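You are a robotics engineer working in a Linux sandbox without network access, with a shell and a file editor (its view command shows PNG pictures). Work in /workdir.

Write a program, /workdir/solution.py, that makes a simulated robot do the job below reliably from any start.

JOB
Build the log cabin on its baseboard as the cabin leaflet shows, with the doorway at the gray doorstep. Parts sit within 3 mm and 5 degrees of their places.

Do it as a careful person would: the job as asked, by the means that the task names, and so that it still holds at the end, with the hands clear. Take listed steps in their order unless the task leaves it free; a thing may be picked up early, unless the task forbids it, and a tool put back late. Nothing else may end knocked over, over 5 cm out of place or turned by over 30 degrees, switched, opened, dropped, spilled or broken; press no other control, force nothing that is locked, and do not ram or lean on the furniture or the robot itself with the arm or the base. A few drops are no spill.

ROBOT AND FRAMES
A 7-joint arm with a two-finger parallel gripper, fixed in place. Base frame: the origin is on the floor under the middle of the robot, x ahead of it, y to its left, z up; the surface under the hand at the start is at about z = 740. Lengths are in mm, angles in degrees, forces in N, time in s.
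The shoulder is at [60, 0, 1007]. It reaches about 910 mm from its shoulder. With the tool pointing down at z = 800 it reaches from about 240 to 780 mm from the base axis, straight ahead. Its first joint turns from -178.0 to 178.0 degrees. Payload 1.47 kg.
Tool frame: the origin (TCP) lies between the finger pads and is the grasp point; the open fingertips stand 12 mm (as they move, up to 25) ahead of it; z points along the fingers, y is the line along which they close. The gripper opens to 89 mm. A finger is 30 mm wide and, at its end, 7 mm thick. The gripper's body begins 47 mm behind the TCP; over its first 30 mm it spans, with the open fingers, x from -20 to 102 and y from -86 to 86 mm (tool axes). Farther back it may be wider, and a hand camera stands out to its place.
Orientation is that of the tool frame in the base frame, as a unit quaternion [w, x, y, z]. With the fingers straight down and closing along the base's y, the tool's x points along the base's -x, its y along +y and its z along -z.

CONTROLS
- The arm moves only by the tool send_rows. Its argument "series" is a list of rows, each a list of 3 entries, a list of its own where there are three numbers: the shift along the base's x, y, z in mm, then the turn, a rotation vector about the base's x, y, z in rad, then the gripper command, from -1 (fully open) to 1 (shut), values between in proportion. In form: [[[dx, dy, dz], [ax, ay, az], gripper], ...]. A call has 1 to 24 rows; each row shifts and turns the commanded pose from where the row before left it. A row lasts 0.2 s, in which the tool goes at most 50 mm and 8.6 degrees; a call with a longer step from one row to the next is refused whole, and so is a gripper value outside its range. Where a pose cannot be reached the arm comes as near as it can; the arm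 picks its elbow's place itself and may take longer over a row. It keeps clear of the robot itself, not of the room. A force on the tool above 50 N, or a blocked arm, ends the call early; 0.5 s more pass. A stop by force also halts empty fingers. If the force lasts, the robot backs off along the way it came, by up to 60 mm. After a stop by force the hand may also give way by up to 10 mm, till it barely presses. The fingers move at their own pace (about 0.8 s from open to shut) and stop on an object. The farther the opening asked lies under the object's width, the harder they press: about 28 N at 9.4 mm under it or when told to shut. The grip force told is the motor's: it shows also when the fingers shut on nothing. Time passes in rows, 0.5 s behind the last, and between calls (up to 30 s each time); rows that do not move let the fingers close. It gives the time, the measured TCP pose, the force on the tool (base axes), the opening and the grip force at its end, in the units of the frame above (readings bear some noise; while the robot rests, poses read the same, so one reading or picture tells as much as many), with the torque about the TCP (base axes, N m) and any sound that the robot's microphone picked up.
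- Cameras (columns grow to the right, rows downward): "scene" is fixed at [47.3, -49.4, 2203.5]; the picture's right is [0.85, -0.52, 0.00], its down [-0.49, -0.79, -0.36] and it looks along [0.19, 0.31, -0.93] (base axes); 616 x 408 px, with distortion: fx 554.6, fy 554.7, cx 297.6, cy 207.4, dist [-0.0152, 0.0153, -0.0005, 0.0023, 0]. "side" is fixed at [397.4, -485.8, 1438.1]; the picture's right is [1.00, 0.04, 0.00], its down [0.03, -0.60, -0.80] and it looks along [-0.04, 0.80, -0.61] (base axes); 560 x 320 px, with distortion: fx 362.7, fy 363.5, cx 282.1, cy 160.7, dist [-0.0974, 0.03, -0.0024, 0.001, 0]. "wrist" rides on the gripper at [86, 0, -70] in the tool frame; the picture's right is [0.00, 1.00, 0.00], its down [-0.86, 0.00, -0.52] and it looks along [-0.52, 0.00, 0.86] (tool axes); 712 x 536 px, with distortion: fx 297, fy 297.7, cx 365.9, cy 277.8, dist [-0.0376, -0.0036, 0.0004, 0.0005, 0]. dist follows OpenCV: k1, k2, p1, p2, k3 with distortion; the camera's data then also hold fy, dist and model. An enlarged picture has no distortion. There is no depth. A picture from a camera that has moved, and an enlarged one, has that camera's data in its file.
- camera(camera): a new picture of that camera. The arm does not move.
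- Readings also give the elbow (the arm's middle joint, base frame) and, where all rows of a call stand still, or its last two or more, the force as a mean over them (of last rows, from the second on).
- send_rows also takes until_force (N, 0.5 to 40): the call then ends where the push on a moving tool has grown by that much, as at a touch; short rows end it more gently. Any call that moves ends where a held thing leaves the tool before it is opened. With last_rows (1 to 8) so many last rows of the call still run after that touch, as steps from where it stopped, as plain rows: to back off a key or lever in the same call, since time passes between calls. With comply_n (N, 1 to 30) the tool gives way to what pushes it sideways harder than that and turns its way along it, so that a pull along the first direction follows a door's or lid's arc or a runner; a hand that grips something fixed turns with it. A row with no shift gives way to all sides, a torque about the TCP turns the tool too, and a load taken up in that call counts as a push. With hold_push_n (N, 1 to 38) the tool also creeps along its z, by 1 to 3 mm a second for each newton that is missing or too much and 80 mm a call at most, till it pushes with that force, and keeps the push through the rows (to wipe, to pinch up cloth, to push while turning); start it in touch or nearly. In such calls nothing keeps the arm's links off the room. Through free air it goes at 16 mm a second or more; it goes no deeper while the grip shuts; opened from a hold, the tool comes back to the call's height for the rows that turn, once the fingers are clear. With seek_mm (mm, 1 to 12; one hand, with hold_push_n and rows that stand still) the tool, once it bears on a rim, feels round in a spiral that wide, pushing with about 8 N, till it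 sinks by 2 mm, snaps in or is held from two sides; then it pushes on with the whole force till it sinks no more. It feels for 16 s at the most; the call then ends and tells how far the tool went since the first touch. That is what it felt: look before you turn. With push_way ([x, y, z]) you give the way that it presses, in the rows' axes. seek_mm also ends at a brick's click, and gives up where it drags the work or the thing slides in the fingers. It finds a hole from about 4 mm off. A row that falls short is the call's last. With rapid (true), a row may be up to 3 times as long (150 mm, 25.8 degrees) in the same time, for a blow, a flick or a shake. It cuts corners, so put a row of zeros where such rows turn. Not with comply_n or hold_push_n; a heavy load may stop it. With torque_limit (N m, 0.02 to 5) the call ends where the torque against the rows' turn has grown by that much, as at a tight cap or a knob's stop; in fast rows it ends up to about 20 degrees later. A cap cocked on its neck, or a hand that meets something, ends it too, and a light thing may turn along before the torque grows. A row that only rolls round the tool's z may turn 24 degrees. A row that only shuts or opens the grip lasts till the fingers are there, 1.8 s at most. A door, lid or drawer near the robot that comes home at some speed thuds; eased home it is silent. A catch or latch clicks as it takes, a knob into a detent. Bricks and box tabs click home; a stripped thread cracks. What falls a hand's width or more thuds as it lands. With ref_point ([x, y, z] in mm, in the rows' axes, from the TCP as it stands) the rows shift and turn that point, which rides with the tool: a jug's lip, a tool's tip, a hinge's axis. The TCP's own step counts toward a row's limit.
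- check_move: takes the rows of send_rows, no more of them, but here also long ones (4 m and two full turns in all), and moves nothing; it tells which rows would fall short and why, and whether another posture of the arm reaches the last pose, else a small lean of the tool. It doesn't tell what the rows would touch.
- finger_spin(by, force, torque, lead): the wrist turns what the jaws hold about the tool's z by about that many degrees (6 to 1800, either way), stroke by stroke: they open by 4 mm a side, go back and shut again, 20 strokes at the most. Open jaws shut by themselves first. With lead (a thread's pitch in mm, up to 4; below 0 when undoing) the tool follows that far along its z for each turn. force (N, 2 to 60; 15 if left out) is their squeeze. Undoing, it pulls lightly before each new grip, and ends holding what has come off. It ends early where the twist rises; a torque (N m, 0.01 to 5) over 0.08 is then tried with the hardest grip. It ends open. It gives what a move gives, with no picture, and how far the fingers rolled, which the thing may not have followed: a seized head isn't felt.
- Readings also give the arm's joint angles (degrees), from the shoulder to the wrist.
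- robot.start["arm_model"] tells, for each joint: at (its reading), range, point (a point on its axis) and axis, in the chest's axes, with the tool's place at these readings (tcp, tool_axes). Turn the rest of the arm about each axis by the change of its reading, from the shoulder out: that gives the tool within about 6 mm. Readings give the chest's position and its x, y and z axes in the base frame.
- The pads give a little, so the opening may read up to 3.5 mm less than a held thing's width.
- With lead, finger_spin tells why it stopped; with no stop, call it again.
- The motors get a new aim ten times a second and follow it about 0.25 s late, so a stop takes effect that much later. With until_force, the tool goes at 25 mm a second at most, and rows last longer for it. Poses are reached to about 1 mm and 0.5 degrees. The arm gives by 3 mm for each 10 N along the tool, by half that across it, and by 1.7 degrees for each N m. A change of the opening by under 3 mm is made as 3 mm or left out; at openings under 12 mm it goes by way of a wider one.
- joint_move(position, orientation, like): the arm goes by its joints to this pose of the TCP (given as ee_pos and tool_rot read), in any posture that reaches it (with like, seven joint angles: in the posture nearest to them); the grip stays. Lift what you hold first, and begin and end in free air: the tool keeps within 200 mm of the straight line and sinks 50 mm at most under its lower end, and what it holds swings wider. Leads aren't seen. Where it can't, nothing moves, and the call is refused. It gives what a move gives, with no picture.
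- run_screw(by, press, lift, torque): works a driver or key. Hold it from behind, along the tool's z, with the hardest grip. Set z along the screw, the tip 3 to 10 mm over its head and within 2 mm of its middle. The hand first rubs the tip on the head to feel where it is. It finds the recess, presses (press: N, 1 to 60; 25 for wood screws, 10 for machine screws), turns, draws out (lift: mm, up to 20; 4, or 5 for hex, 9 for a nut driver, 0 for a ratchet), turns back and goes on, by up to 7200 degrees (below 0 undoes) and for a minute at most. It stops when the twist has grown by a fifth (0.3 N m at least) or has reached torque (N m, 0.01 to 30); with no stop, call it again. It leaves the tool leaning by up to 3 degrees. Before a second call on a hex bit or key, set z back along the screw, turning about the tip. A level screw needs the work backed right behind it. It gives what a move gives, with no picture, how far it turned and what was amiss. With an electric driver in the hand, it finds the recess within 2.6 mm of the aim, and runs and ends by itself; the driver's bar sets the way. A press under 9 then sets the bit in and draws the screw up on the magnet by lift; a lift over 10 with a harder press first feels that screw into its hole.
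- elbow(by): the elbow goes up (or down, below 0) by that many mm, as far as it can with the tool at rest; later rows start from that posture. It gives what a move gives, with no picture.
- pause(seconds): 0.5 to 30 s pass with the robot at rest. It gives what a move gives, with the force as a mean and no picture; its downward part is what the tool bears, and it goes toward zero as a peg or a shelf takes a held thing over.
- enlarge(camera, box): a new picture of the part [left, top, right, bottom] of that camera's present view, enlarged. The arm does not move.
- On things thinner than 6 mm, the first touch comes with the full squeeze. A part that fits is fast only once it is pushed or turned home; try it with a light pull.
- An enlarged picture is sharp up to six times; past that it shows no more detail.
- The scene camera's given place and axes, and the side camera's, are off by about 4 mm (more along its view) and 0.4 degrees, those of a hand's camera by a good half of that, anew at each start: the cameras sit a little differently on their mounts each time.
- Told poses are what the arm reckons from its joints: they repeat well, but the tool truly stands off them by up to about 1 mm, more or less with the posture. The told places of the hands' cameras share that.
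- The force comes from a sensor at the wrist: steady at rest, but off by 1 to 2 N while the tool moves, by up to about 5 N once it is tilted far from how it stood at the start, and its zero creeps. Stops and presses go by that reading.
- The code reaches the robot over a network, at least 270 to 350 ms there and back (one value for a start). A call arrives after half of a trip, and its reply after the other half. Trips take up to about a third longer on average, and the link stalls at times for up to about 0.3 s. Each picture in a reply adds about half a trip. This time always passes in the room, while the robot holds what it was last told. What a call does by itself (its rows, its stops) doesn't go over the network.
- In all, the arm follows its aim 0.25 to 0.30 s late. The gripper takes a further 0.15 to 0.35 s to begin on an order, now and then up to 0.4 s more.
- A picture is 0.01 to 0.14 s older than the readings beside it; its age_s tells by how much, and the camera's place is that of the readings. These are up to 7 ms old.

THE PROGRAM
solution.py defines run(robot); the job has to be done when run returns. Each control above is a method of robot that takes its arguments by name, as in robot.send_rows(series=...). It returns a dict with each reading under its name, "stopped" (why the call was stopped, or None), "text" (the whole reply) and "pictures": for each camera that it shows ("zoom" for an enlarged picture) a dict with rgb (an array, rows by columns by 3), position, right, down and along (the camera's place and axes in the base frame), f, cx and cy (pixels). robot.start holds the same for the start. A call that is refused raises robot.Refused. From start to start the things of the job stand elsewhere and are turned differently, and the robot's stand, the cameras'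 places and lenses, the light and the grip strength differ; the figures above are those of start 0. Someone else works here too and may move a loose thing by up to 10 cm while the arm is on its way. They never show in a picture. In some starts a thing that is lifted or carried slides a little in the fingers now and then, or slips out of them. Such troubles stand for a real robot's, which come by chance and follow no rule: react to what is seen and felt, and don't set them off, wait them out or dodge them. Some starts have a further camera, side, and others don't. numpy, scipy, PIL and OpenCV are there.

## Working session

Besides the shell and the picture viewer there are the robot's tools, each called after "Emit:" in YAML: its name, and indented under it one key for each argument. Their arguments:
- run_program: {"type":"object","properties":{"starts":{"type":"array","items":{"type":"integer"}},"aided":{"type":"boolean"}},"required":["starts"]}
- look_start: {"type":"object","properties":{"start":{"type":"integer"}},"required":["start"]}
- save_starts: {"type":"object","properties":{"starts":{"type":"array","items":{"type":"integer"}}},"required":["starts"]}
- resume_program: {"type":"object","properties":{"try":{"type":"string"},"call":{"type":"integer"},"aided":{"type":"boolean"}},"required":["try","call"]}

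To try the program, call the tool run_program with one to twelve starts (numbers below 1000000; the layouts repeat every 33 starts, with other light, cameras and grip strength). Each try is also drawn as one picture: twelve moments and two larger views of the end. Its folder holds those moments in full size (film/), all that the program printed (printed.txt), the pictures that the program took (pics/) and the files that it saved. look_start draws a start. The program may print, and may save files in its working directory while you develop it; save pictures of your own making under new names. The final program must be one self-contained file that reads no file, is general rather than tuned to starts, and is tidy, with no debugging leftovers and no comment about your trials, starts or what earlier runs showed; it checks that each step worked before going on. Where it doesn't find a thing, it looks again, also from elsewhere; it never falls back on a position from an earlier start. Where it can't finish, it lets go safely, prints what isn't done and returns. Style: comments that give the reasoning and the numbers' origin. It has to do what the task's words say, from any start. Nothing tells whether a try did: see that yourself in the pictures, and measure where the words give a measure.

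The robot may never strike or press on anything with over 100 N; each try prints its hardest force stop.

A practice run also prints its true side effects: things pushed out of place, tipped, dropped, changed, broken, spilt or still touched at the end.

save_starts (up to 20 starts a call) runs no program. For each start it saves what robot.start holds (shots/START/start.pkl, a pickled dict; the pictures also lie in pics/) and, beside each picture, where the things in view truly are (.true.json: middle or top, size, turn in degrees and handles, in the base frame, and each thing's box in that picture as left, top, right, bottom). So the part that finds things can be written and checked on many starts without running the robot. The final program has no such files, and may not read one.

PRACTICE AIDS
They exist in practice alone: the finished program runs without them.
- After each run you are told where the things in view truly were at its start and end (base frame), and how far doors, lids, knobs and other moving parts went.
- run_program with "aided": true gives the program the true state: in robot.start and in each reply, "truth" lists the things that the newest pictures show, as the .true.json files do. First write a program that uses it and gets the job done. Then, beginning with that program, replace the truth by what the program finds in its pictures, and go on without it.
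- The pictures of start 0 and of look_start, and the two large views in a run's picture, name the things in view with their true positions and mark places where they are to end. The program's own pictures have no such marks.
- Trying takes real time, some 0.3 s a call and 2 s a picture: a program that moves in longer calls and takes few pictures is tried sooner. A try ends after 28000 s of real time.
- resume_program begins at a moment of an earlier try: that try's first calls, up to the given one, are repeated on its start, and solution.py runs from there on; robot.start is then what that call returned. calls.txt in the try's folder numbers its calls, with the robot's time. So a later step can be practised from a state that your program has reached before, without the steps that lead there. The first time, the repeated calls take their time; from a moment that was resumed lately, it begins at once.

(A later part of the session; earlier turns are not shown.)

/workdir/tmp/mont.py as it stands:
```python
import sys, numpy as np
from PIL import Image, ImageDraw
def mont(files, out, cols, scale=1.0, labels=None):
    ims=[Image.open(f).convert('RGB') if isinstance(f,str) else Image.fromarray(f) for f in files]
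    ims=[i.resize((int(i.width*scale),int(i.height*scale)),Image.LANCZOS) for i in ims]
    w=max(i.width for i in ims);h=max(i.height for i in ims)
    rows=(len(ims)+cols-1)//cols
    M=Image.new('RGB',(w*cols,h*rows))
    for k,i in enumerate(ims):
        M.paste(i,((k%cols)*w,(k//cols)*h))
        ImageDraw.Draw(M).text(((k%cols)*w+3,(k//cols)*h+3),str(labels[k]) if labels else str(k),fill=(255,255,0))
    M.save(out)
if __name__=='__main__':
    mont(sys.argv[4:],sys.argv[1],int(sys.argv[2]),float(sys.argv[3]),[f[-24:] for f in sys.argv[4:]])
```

View /workdir/tmp/sc0.png

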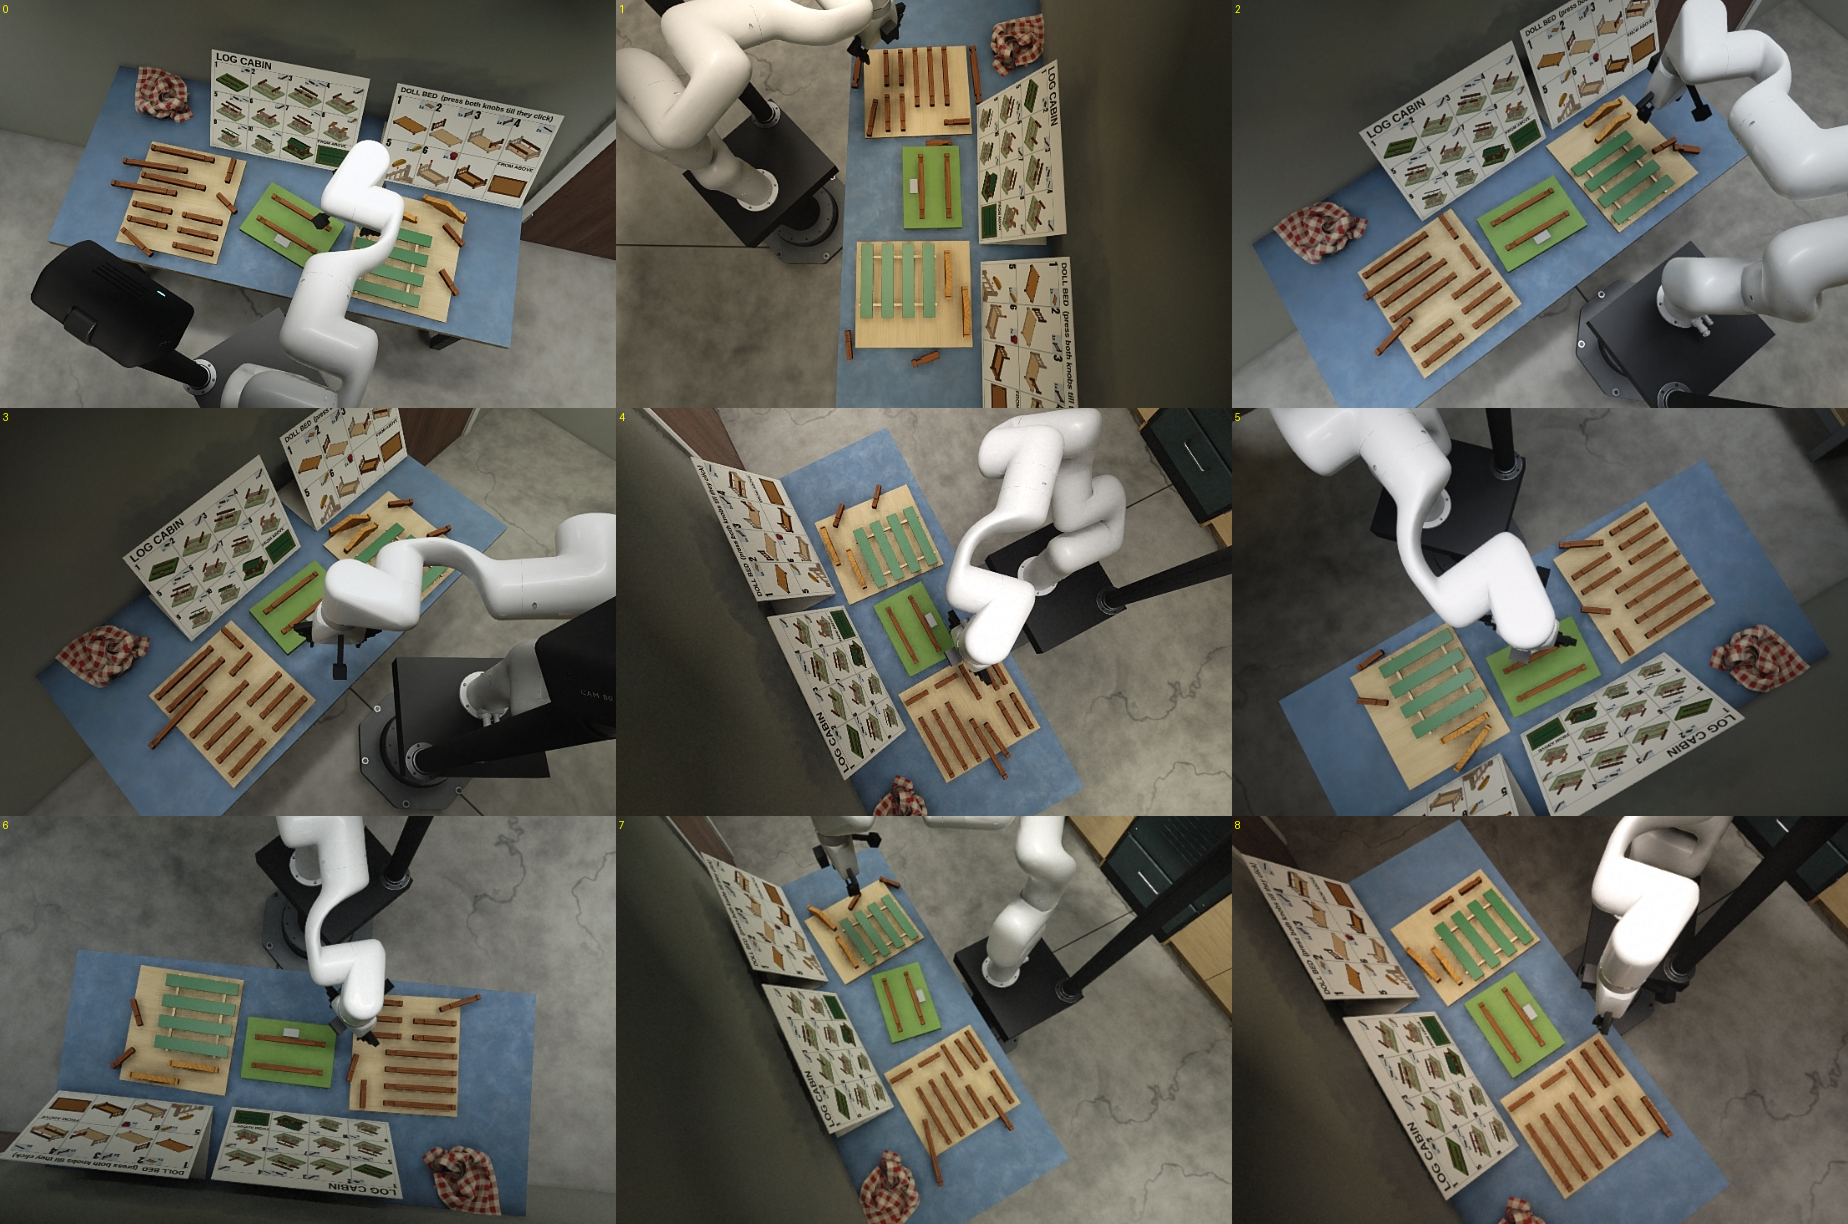

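View /workdir/tmp/sc9.png

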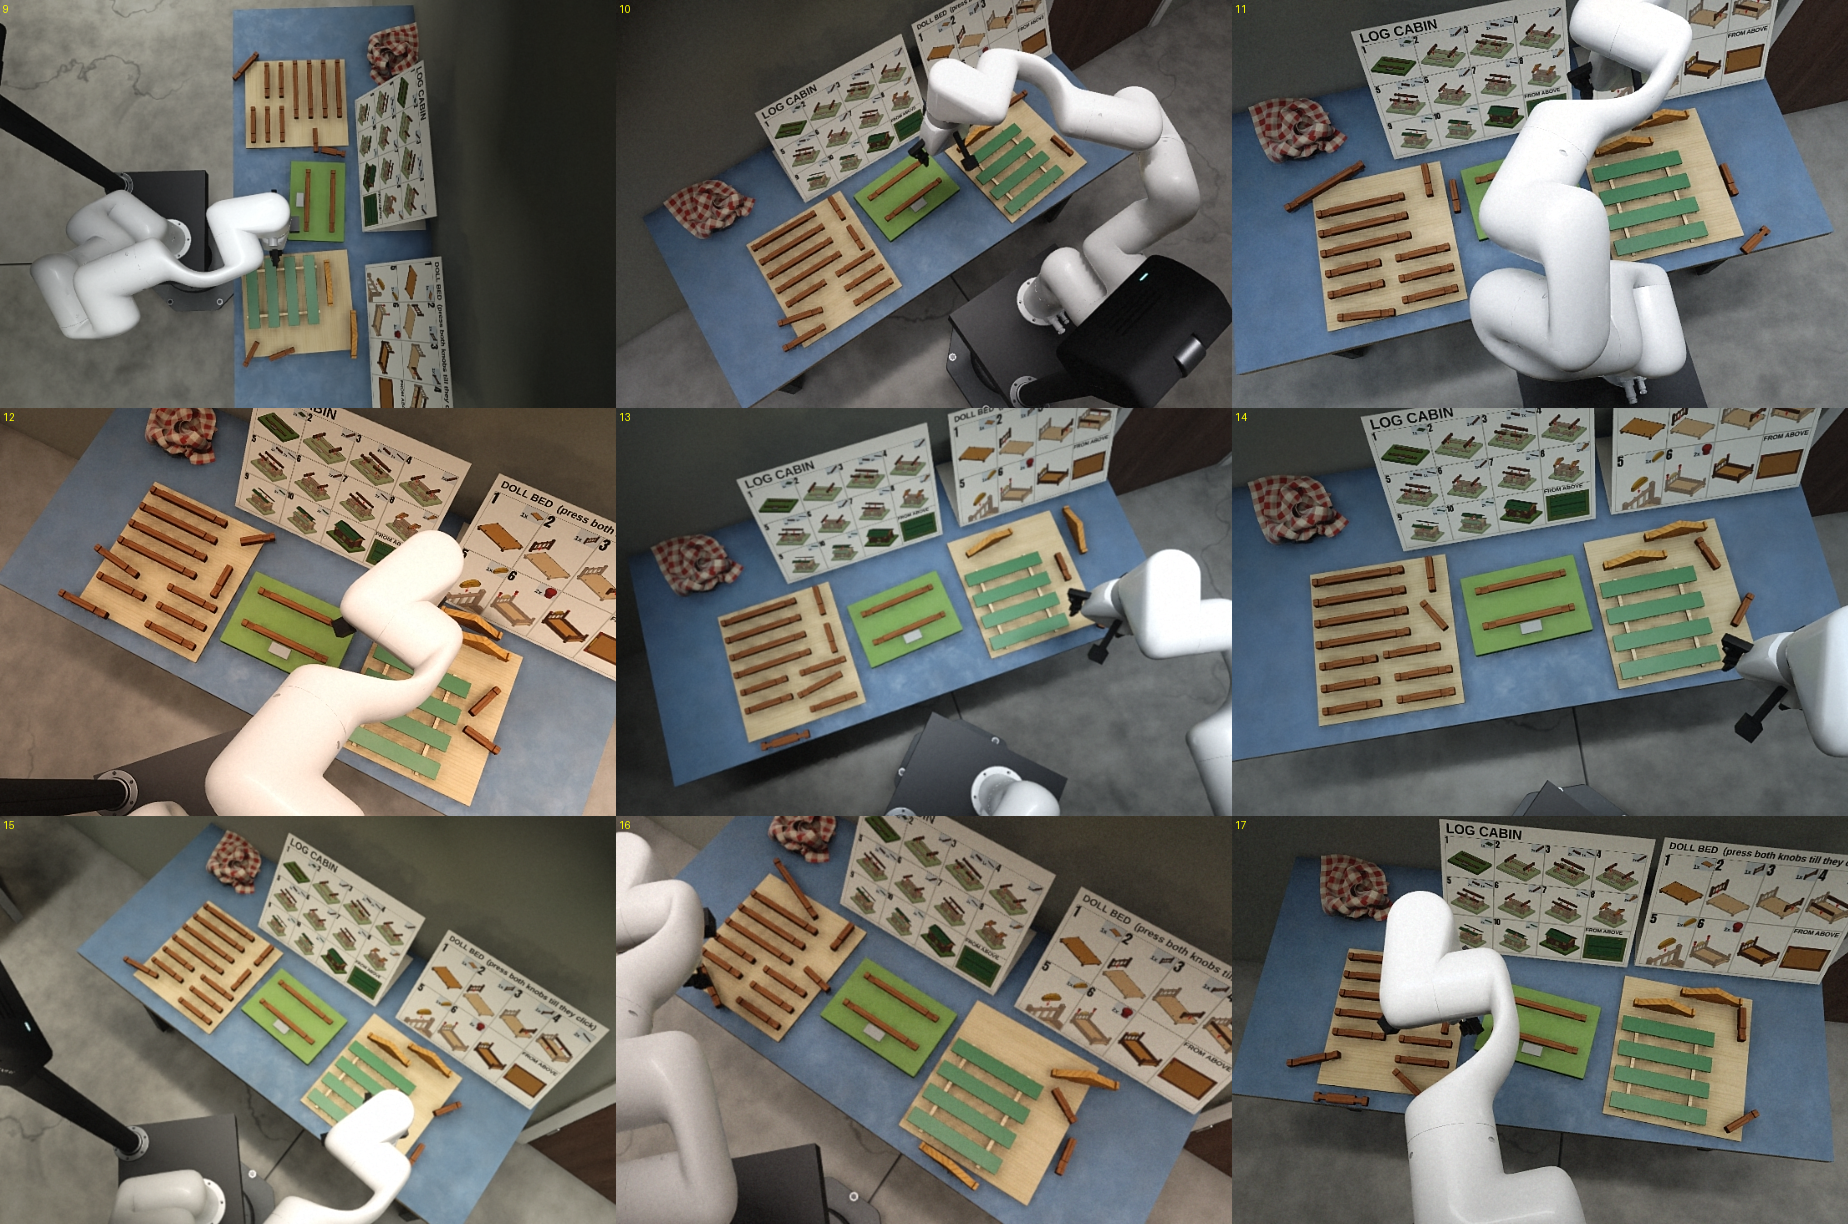

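View /workdir/tmp/sc18.png

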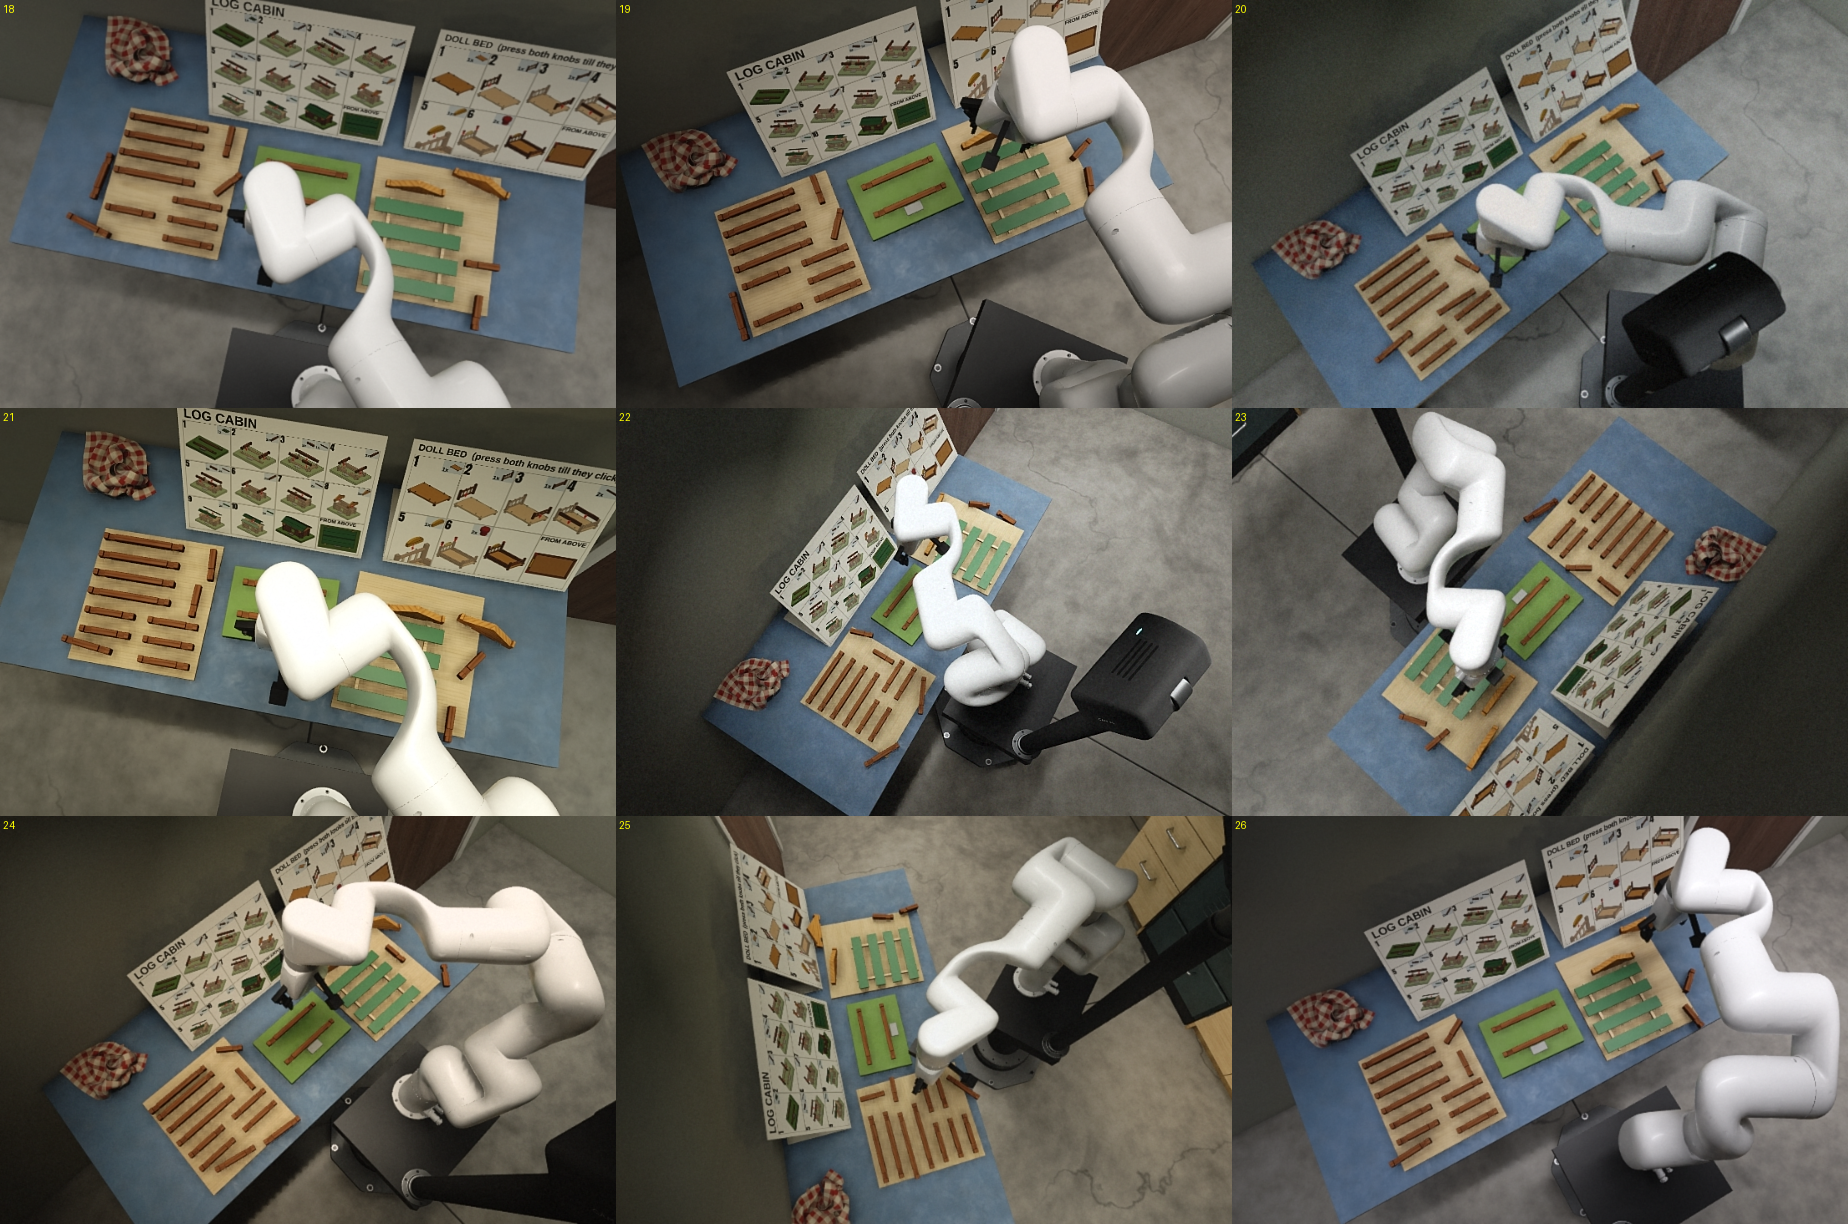

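View /workdir/tmp/sc27.png

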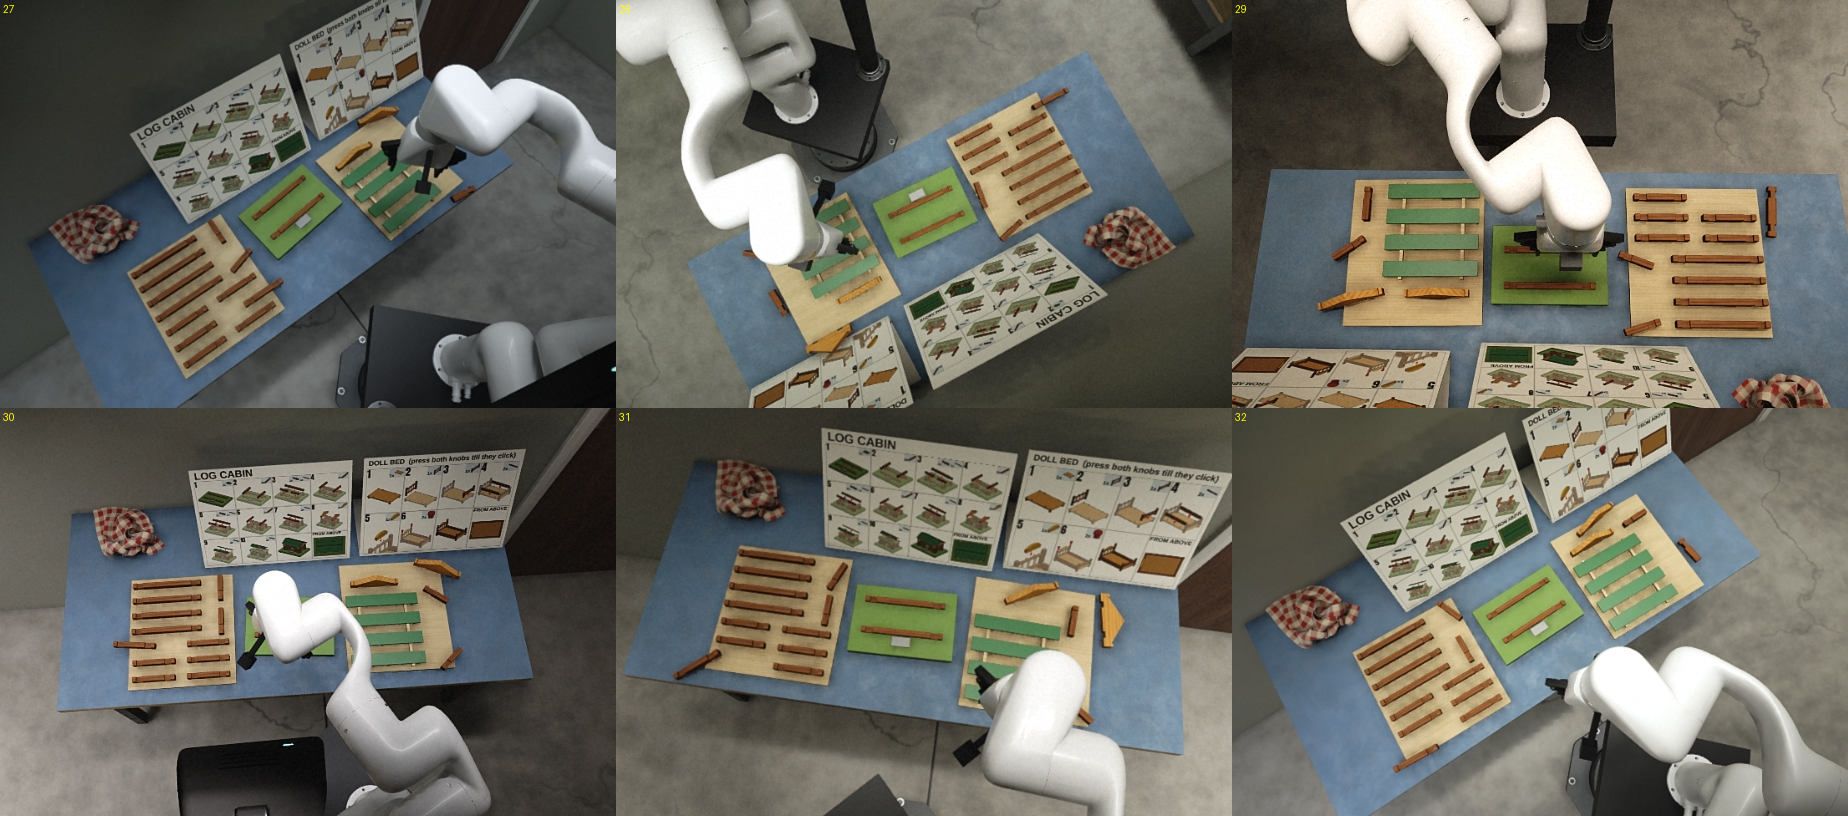

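```bash
cd /workdir; python3 - <<'E'
import json,glob,numpy as np
from collections import Counter
for i in range(33):
    T={}
    for f in glob.glob(f'shots/{i}/pics/*.true.json'):
        for t in json.load(open(f))['things']:
            T[(t['name'],tuple(t['centre']))]=t
    c=Counter(k[0] for k in T)
    bb=[t for t in T.values() if 'baseboard' in t['name']]
    print(i,[ (b['centre'],b['yaw']) for b in bb],list(c.values()), set(c)-{'cabin baseboard','end wall log','doorway log','long wall log','cabin gable'})
    for t in T.values():
        if t['tilt']!=0 or t['foot_top_z'][0]<748 and 'baseb' not in t['name']:
            print('     ',{k:v for k,v in t.items() if k!='box'}, 'r=%d'%np.hypot(t['centre'][0]-60,t['centre'][1]))
E
```

```text
0 [([309.0, 384.0, 755.0], -64.0)] [1, 6, 4, 4, 1] set()
1 [([410.0, 372.0, 755.0], -43.0)] [1, 6, 4, 4, 1] set()
      {'name': 'end wall log', 'centre': [-14.0, 467.0, 747.0], 'size': [114.0, 14.0, 20.0], 'yaw': -50.0, 'tilt': 90, 'foot_top_z': [740.0, 754.0]} r=472
      {'name': 'doorway log', 'centre': [329.0, 482.0, 747.0], 'size': [75.0, 14.0, 20.0], 'yaw': -130.0, 'tilt': 90, 'foot_top_z': [740.0, 754.0]} r=551
      {'name': 'doorway log', 'centre': [566.0, -98.0, 750.0], 'size': [75.0, 14.0, 20.0], 'yaw': -37.0, 'tilt': 0, 'foot_top_z': [740.0, 759.0]} r=515
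      {'name': 'doorway log', 'centre': [738.0, 26.0, 747.0], 'size': [75.0, 14.0, 20.0], 'yaw': 65.0, 'tilt': 90, 'foot_top_z': [740.0, 754.0]} r=678
      {'name': 'long wall log', 'centre': [251.0, 718.0, 747.0], 'size': [190.0, 14.0, 20.0], 'yaw': -40.0, 'tilt': 90, 'foot_top_z': [740.0, 754.0]} r=742
2 [([449.0, 179.0, 755.0], -95.0)] [1, 6, 4, 4, 1] set()
      {'name': 'doorway log', 'centre': [364.0, -301.0, 753.0], 'size': [75.0, 14.0, 20.0], 'yaw': -131.0, 'tilt': 90, 'foot_top_z': [740.0, 765.0]} r=427
      {'name': 'end wall log', 'centre': [414.0, 620.0, 758.0], 'size': [114.0, 14.0, 20.0], 'yaw': -81.0, 'tilt': 9, 'foot_top_z': [740.0, 777.0]} r=713
3 [([304.0, 470.0, 755.0], -49.0)] [1, 6, 4, 4, 1] set()
4 [([473.0, -29.0, 755.0], -89.0)] [1, 6, 4, 4, 1] set()
5 [([389.0, 404.0, 755.0], -49.0)] [1, 6, 4, 4, 1] set()
      {'name': 'doorway log', 'centre': [488.0, -24.0, 750.0], 'size': [75.0, 14.0, 20.0], 'yaw': 141.0, 'tilt': 0, 'foot_top_z': [740.0, 759.0]} r=428
6 [([446.0, 372.0, 755.0], -46.0)] [1, 6, 4, 4, 1] set()
7 [([399.0, -50.0, 755.0], -101.0)] [1, 6, 4, 4, 1] set()
      {'name': 'doorway log', 'centre': [235.0, -482.0, 755.0], 'size': [75.0, 14.0, 20.0], 'yaw': 132.0, 'tilt': 8, 'foot_top_z': [740.0, 770.0]} r=512
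8 [([318.0, 417.0, 755.0], -45.0)] [1, 6, 4, 4, 1] set()
9 [([506.0, 106.0, 755.0], -94.0)] [1, 6, 4, 4, 1] set()
      {'name': 'doorway log', 'centre': [561.0, 261.0, 747.0], 'size': [75.0, 14.0, 20.0], 'yaw': 167.0, 'tilt': 90, 'foot_top_z': [740.0, 754.0]} r=564
10 [([500.0, 122.0, 755.0], -85.0)] [1, 6, 4, 4, 1] set()
11 [([444.0, 115.0, 755.0], -87.0)] [1, 6, 4, 4, 1] set()
      {'name': 'doorway log', 'centre': [467.0, 263.0, 750.0], 'size': [75.0, 14.0, 20.0], 'yaw': -2.0, 'tilt': 0, 'foot_top_z': [740.0, 759.0]} r=484
      {'name': 'doorway log', 'centre': [220.0, -342.0, 747.0], 'size': [75.0, 14.0, 20.0], 'yaw': 118.0, 'tilt': 90, 'foot_top_z': [740.0, 754.0]} r=377
      {'name': 'doorway log', 'centre': [364.0, -334.0, 750.0], 'size': [75.0, 14.0, 20.0], 'yaw': 2.0, 'tilt': 0, 'foot_top_z': [740.0, 759.0]} r=451
12 [([319.0, 373.0, 755.0], -43.0)] [1, 6, 4, 4, 1] set()
      {'name': 'cabin gable', 'centre': [677.0, 271.0, 766.0], 'size': [134.0, 15.0, 52.0], 'yaw': 135.0, 'tilt': 0, 'foot_top_z': [740.0, 792.0]} r=673
13 [([337.0, 376.0, 755.0], -41.0)] [1, 6, 4, 4, 1] set()
      {'name': 'end wall log', 'centre': [-48.0, 498.0, 747.0], 'size': [114.0, 14.0, 20.0], 'yaw': -48.0, 'tilt': 90, 'foot_top_z': [740.0, 754.0]} r=509
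      {'name': 'doorway log', 'centre': [568.0, -67.0, 747.0], 'size': [75.0, 14.0, 20.0], 'yaw': 6.0, 'tilt': 90, 'foot_top_z': [740.0, 754.0]} r=512
14 [([419.0, 456.0, 755.0], -41.0)] [1, 6, 4, 4, 1] set()
15 [([349.0, 463.0, 755.0], -49.0)] [1, 6, 4, 4, 1] set()
      {'name': 'doorway log', 'centre': [599.0, 48.0, 750.0], 'size': [75.0, 14.0, 20.0], 'yaw': 46.0, 'tilt': 0, 'foot_top_z': [740.0, 759.0]} r=541
      {'name': 'doorway log', 'centre': [705.0, 156.0, 755.0], 'size': [75.0, 14.0, 20.0], 'yaw': -166.0, 'tilt': 15, 'foot_top_z': [739.0, 771.0]} r=663
16 [([354.0, 453.0, 755.0], -45.0)] [1, 6, 4, 4, 1] set()
      {'name': 'doorway log', 'centre': [642.0, 98.0, 750.0], 'size': [75.0, 14.0, 20.0], 'yaw': 52.0, 'tilt': 0, 'foot_top_z': [740.0, 759.0]} r=590
      {'name': 'cabin gable', 'centre': [414.0, 122.0, 766.0], 'size': [134.0, 15.0, 52.0], 'yaw': -48.0, 'tilt': 0, 'foot_top_z': [740.0, 792.0]} r=374
17 [([424.0, 373.0, 755.0], -54.0)] [1, 6, 4, 4, 1] set()
      {'name': 'end wall log', 'centre': [3.0, 512.0, 747.0], 'size': [114.0, 14.0, 20.0], 'yaw': -44.0, 'tilt': 90, 'foot_top_z': [740.0, 754.0]} r=515
      {'name': 'end wall log', 'centre': [4.0, 618.0, 757.0], 'size': [114.0, 14.0, 20.0], 'yaw': 150.0, 'tilt': 8, 'foot_top_z': [740.0, 774.0]} r=620
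18 [([496.0, 123.0, 755.0], -90.0)] [1, 6, 4, 4, 1] set()
      {'name': 'end wall log', 'centre': [319.0, 582.0, 757.0], 'size': [114.0, 14.0, 20.0], 'yaw': -105.0, 'tilt': 8, 'foot_top_z': [740.0, 775.0]} r=637
      {'name': 'end wall log', 'centre': [439.0, 588.0, 750.0], 'size': [114.0, 14.0, 20.0], 'yaw': 174.0, 'tilt': 0, 'foot_top_z': [740.0, 759.0]} r=699
19 [([330.0, 495.0, 755.0], -43.0)] [1, 6, 4, 4, 1] set()
      {'name': 'end wall log', 'centre': [-97.0, 730.0, 750.0], 'size': [114.0, 14.0, 20.0], 'yaw': 44.0, 'tilt': 0, 'foot_top_z': [740.0, 759.0]} r=746
      {'name': 'doorway log', 'centre': [601.0, 128.0, 756.0], 'size': [75.0, 14.0, 20.0], 'yaw': 160.0, 'tilt': 11, 'foot_top_z': [740.0, 773.0]} r=555
20 [([320.0, 480.0, 755.0], -43.0)] [1, 6, 4, 4, 1] set()
      {'name': 'end wall log', 'centre': [-51.0, 761.0, 758.0], 'size': [114.0, 14.0, 20.0], 'yaw': 136.0, 'tilt': 9, 'foot_top_z': [740.0, 777.0]} r=769
21 [([484.0, 168.0, 755.0], -88.0)] [1, 6, 4, 4, 1] set()
22 [([424.0, -43.0, 755.0], -95.0)] [1, 6, 4, 4, 1] set()
      {'name': 'doorway log', 'centre': [308.0, -503.0, 747.0], 'size': [75.0, 14.0, 20.0], 'yaw': 172.0, 'tilt': 90, 'foot_top_z': [740.0, 754.0]} r=560
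      {'name': 'doorway log', 'centre': [416.0, -497.0, 755.0], 'size': [75.0, 14.0, 20.0], 'yaw': 29.0, 'tilt': 16, 'foot_top_z': [739.0, 772.0]} r=611
23 [([402.0, 107.0, 755.0], -93.0)] [1, 6, 4, 4, 1] set()
      {'name': 'end wall log', 'centre': [223.0, 354.0, 750.0], 'size': [114.0, 14.0, 20.0], 'yaw': 74.0, 'tilt': 127, 'foot_top_z': [739.0, 762.0]} r=389
24 [([402.0, 109.0, 755.0], -89.0)] [1, 6, 4, 4, 1] set()
      {'name': 'doorway log', 'centre': [245.0, -355.0, 747.0], 'size': [75.0, 14.0, 20.0], 'yaw': 137.0, 'tilt': 90, 'foot_top_z': [740.0, 754.0]} r=400
25 [([408.0, 432.0, 755.0], -46.0)] [1, 6, 4, 4, 1] set()
      {'name': 'doorway log', 'centre': [566.0, -25.0, 758.0], 'size': [75.0, 14.0, 20.0], 'yaw': -119.0, 'tilt': 14, 'foot_top_z': [739.0, 776.0]} r=506
26 [([460.0, 119.0, 755.0], -93.0)] [1, 6, 4, 4, 1] set()
      {'name': 'doorway log', 'centre': [381.0, -347.0, 754.0], 'size': [75.0, 14.0, 20.0], 'yaw': 129.0, 'tilt': 9, 'foot_top_z': [740.0, 769.0]} r=472
27 [([382.0, 472.0, 755.0], -38.0)] [1, 6, 4, 4, 1] set()
      {'name': 'doorway log', 'centre': [514.0, -3.0, 747.0], 'size': [75.0, 14.0, 20.0], 'yaw': 128.0, 'tilt': 90, 'foot_top_z': [740.0, 754.0]} r=454
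28 [([254.0, 441.0, 755.0], -48.0)] [1, 6, 4, 4, 1] set()
      {'name': 'end wall log', 'centre': [-151.0, 683.0, 756.0], 'size': [114.0, 14.0, 20.0], 'yaw': 136.0, 'tilt': 7, 'foot_top_z': [740.0, 773.0]} r=714
      {'name': 'doorway log', 'centre': [500.0, 33.0, 757.0], 'size': [75.0, 14.0, 20.0], 'yaw': -82.0, 'tilt': 14, 'foot_top_z': [740.0, 775.0]} r=441
      {'name': 'doorway log', 'centre': [608.0, 128.0, 747.0], 'size': [75.0, 14.0, 20.0], 'yaw': -130.0, 'tilt': 90, 'foot_top_z': [740.0, 754.0]} r=562
29 [([464.0, 62.0, 755.0], -90.0)] [1, 6, 4, 4, 1] set()
      {'name': 'end wall log', 'centre': [341.0, 547.0, 747.0], 'size': [114.0, 14.0, 20.0], 'yaw': 173.0, 'tilt': 90, 'foot_top_z': [740.0, 754.0]} r=614
30 [([292.0, 471.0, 755.0], -49.0)] [1, 6, 4, 4, 1] set()
31 [([411.0, 456.0, 755.0], -43.0)] [1, 6, 4, 4, 1] set()
      {'name': 'end wall log', 'centre': [-28.0, 657.0, 757.0], 'size': [114.0, 14.0, 20.0], 'yaw': 173.0, 'tilt': 9, 'foot_top_z': [740.0, 774.0]} r=662
32 [([385.0, 474.0, 755.0], -44.0)] [1, 6, 4, 4, 1] set()
      {'name': 'doorway log', 'centre': [655.0, 79.0, 747.0], 'size': [75.0, 14.0, 20.0], 'yaw': -131.0, 'tilt': 90, 'foot_top_z': [740.0, 754.0]} r=600
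```

```bash
cd /workdir; cat > solution.py <<'E'
import numpy as np, time, json
from PIL import Image
def run(robot):
    print(robot.start.keys())
    print(robot.start.get('truth'))
    for box in ([120,10,330,180],[120,30,230,110],[215,20,325,100],[140,90,245,180],[225,80,330,160],[220,155,360,265],[320,95,500,260]):
        r=robot.enlarge(camera='scene',box=box)
        print(r['text'], {k:(v if k!='rgb' else v.shape) for k,v in r['pictures']['zoom'].items()})
    r=robot.send_rows(series=[[[0,0,10],[0,0,0],-1]])
    print(r['text'], r.keys(), r['pictures'].keys())
    r=robot.check_move(series=[[[0,0,10],[0,0,0],-1],[[600,0,10],[0,0,0],-1]])
    print(r['text'], r.keys())
    r=robot.camera(camera='wrist')
    print(r['text'], r.keys())
    r=robot.pause(seconds=0.5)
    print(r['text'], r.keys())
    print([a for a in dir(robot) if not a.startswith('_')])
E
```

```text
(no output)
```

Emit:
run_program:
  starts: [13]
  aided: true

```text
start 13: the program ran to its end; ended at 7 s after 11 calls; force stops 0; side effects: none; picture: runs/003_start13/film.png
truly, at the start (base frame, mm): cabin baseboard middle [337.0, 376.0, 755.0], turned -41.0 degrees; end wall log middle [-48.0, 498.0, 747.0], turned -48.0 degrees; end wall log middle [80.0, 436.0, 759.0], turned -45.0 degrees; doorway log middle [212.0, 516.0, 759.0], turned 45.0 degrees; doorway log middle [283.0, 587.0, 759.0], turned 45.0 degrees; long wall log middle [95.0, 612.0, 759.0], turned -45.0 degrees; end wall log middle [8.0, 571.0, 759.0], turned -45.0 degrees; end wall log middle [101.0, 484.0, 759.0], turned 144.0 degrees; doorway log middle [568.0, -67.0, 747.0], turned 6.0 degrees; doorway log middle [633.0, 74.0, 759.0], turned 45.0 degrees; long wall log middle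 [127.0, 643.0, 759.0], turned -45.0 degrees; end wall log middle [40.0, 603.0, 759.0], turned -45.0 degrees; end wall log middle [144.0, 500.0, 759.0], turned -45.0 degrees; long wall log middle [159.0, 675.0, 759.0], turned -45.0 degrees; long wall log middle [191.0, 707.0, 759.0], turned -45.0 degrees; cabin gable middle [610.0, 268.0, 775.0], turned 146.0 degrees
truly, at the end (base frame, mm): cabin baseboard middle [337.0, 376.0, 755.0], turned -41.0 degrees; end wall log middle [-48.0, 498.0, 747.0], turned -48.0 degrees; end wall log middle [80.0, 436.0, 759.0], turned -45.0 degrees; doorway log middle [212.0, 516.0, 759.0], turned 45.0 degrees; doorway log middle [283.0, 587.0, 759.0], turned 45.0 degrees; long wall log middle [95.0, 612.0, 759.0], turned -45.0 degrees; end wall log middle [8.0, 571.0, 759.0], turned -45.0 degrees; end wall log middle [101.0, 484.0, 759.0], turned 144.0 degrees; doorway log middle [568.0, -67.0, 747.0], turned 6.0 degrees; doorway log middle [633.0, 74.0, 759.0], turned 45.0 degrees; long wall log middle [127.0, 643.0, 759.0], turned -45.0 degrees; end wall log middle [40.0, 603.0, 759.0], turned -45.0 degrees; end wall log middle [144.0, 500.0, 759.0], turned -45.0 degrees; long wall log middle [159.0, 675.0, 759.0], turned -45.0 degrees; long wall log middle [191.0, 707.0, 759.0], turned -45.0 degrees; cabin gable middle [610.0, 268.0, 775.0], turned 146.0 degrees
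b': (411, 616, 3)}
5.12 times; it has an f, cx and cy of its own {'position': array([ 102.1,  237.5, 1876. ]), 'right': array([ 0.4367, -0.8996,  0.    ]), 'down': array([-0.8732, -0.4239, -0.2405]), 'along': array([ 0.2164,  0.105 , -0.9706]), 'f': 2358.8, 'cx': 411.5, 'cy': 653.4, 'age_s': 0.115, 'rgb': (411, 616, 3)}
3.73 times; it has an f, cx and cy of its own {'position': array([ 102.1,  237.5, 1876. ]), 'right': array([ 0.4367, -0.8996,  0.    ]), 'down': array([-0.8732, -0.4239, -0.2405]), 'along': array([ 0.2164,  0.105 , -0.9706]), 'f': 1717.6, 'cx': 336.6, 'cy': 195.4, 'age_s': 0.106, 'rgb': (411, 616, 3)}
2.49 times; it has an f, cx and cy of its own {'position': array([ 102.1,  237.5, 1876. ]), 'right': array([ 0.4367, -0.8996,  0.    ]), 'down': array([-0.8732, -0.4239, -0.2405]), 'along': array([ 0.2164,  0.105 , -0.9706]), 'f': 1145.4, 'cx': 28.5, 'cy': 279.6, 'age_s': 0.107, 'rgb': (411, 616, 3)}
clock: 4.8
ee_pos: [452.8, 5.8, 995.7]
tool_rot: [0.001, 0.001, 1.0, 0.0]
contact_force: [-0.1, 0.1, -0.1]
ft_torque: [-0.01, -0.01, -0.01]
opening: 88.7
grip_force: 0.1
joint angles: [80.0, -43.7, -61.7, 125.9, -38.1, 80.8, -146.2]
elbow: [73.1, -190.1, 1236.0]
joints allow a turn about the tool's z of: [350.0, -50.0]
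chest position: [-0.0, 0.1, 1006.9]
chest axes: [[1.0, 0.0, 0.0], [0.0, 1.0, 0.0], [0.0, 0.0, 1.0]] dict_keys(['stopped', 'text', 'clock', 'ee_pos', 'tool_rot', 'contact_force', 'ft_torque', 'opening', 'grip_force', 'joint angles', 'elbow', "joints allow a turn about the tool's z of", 'chest position', 'chest axes', 'truth', 'pictures']) dict_keys([])
would fall short: row 2 (row 2: the arm is stretched; short by 319.0 mm and 0.0 degrees; no clear posture reaches the last pose from here) dict_keys(['stopped', 'text', 'would fall short', 'truth', 'pictures'])
taken dict_keys(['stopped', 'text', 'taken', 'truth', 'pictures'])
clock: 7.2
ee_pos: [452.7, 5.7, 995.5]
tool_rot: [0.0, 0.001, 1.0, 0.0]
contact_force: [-0.1, 0.0, -0.2]
mean force: [-0.13, 0.06, -0.15]
ft_torque: [0.0, -0.01, 0.0]
opening: 88.7
grip_force: 0.1
joint angles: [80.0, -43.7, -61.7, 125.8, -38.0, 80.9, -146.2]
elbow: [74.1, -190.1, 1235.9]
chest position: [-0.0, 0.1, 1006.9]
chest axes: [[1.0, 0.0, 0.0], [0.0, 1.0, 0.0], [0.0, 0.0, 1.0]] dict_keys(['stopped', 'text', 'clock', 'ee_pos', 'tool_rot', 'contact_force', 'mean force', 'ft_torque', 'opening', 'grip_force', 'joint angles', 'elbow', 'chest position', 'chest axes', 'truth', 'pictures'])
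['Refused', 'start']
```

```bash
cd /workdir; ls runs/*/ runs/*/pics; head -c 2500 runs/003_start13/printed.txt; cat runs/003_start13/calls.txt
```

```text
runs/003_start13/:
calls.txt
film
film.png
pics
printed.txt
solution.py

runs/003_start13/pics:
000_scene.json
000_scene.png
000_side.json
000_side.png
000_wrist.json
000_wrist.png
001_zoom.json
001_zoom.png
002_zoom.json
002_zoom.png
003_zoom.json
003_zoom.png
004_zoom.json
004_zoom.png
005_zoom.json
005_zoom.png
006_zoom.json
006_zoom.png
007_zoom.json
007_zoom.png
011_wrist.json
011_wrist.png
dict_keys(['stopped', 'text', 'clock', 'ee_pos', 'tool_rot', 'contact_force', 'ft_torque', 'opening', 'grip_force', 'joint angles', 'elbow', 'chest position', 'chest axes', 'truth', 'pictures', 'arm_model'])
[{'name': 'cabin baseboard', 'centre': [337.0, 376.0, 755.0], 'size': [244.0, 168.0, 31.0], 'yaw': -41.0, 'tilt': 0, 'foot_top_z': [740.0, 771.0]}, {'name': 'end wall log', 'centre': [-48.0, 498.0, 747.0], 'size': [114.0, 14.0, 20.0], 'yaw': -48.0, 'tilt': 90, 'foot_top_z': [740.0, 754.0]}, {'name': 'end wall log', 'centre': [80.0, 436.0, 759.0], 'size': [114.0, 14.0, 20.0], 'yaw': -45.0, 'tilt': 0, 'foot_top_z': [749.0, 768.0]}, {'name': 'doorway log', 'centre': [212.0, 516.0, 759.0], 'size': [75.0, 14.0, 20.0], 'yaw': 45.0, 'tilt': 0, 'foot_top_z': [749.0, 768.0]}, {'name': 'doorway log', 'centre': [283.0, 587.0, 759.0], 'size': [75.0, 14.0, 20.0], 'yaw': 45.0, 'tilt': 0, 'foot_top_z': [749.0, 768.0]}, {'name': 'long wall log', 'centre': [95.0, 612.0, 759.0], 'size': [190.0, 14.0, 20.0], 'yaw': -45.0, 'tilt': 0, 'foot_top_z': [749.0, 768.0]}, {'name': 'end wall log', 'centre': [8.0, 571.0, 759.0], 'size': [114.0, 14.0, 20.0], 'yaw': -45.0, 'tilt': 0, 'foot_top_z': [749.0, 768.0]}, {'name': 'end wall log', 'centre': [101.0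, 484.0, 759.0], 'size': [114.0, 14.0, 20.0], 'yaw': 144.0, 'tilt': 0, 'foot_top_z': [749.0, 768.0]}, {'name': 'doorway log', 'centre': [568.0, -67.0, 747.0], 'size': [75.0, 14.0, 20.0], 'yaw': 6.0, 'tilt': 90, 'foot_top_z': [740.0, 754.0]}, {'name': 'doorway log', 'centre': [633.0, 74.0, 759.0], 'size': [75.0, 14.0, 20.0], 'yaw': 45.0, 'tilt': 0, 'foot_top_z': [749.0, 768.0]}, {'name': 'long wall log', 'centre': [127.0, 643.0, 759.0], 'size': [190.0, 14.0, 20.0], 'yaw': -45.0, 'tilt': 0, 'foot_top_z': [749.0, 768.0]}, {'name': 'end wall log', 'centre': [40.0, 603.0, 759.0], 'size': [114.0, 14.0, 20.0], 'yaw': -45.0, 'tilt': 0, 'foot_top_z': [749.0, 768.0]}, {'name': 'end wall log', 'centre': [144.0, 500.0, 759.0], 'size': [114.0, 14.0, 20.0], 'yaw': -45.0, 'tilt': 0, 'foot_top_z': [749.0, 768.0]}, {'name': 'long wall log', 'centre': [159.0, 675.0, 759.0], 'size': [190.0, 14.0, 20.0], 'yaw': -45.0, 'tilt': 0, 'foot_top_z': [749.0, 768.0]}, {'name': 'long wall log', 'centre': [191.0, 707.0, 759.0], 'size': [190.0, 14.0, 20.0], 'yaw': -45.0, 'tilt': 0, 'foot_top_z': [749.0, 768.0]}, {'name': 'cabin gable', 'centre': [610.0, 268.0, 775.0], 'size': [134.0, 15.0, 52.0], 'yaw': 146.0, 'tilt': 0, 'foot_top_z': [749.0, 801.0]}]
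2.40 times; i1 0.2 s enlarge
2 0.8 s enlarge
3 1.3 s enlarge
4 1.9 s enlarge
5 2.4 s enlarge
6 3.0 s enlarge
7 3.5 s enlarge
8 4.8 s send_rows
9 5.2 s check_move
10 5.6 s camera
11 7.2 s pause
```

```bash
cd /workdir; python3 tmp/mont.py tmp/a.png 2 1.4 runs/003_start13/pics/00[2-7]_zoom.png
```

```text
(no output)
```

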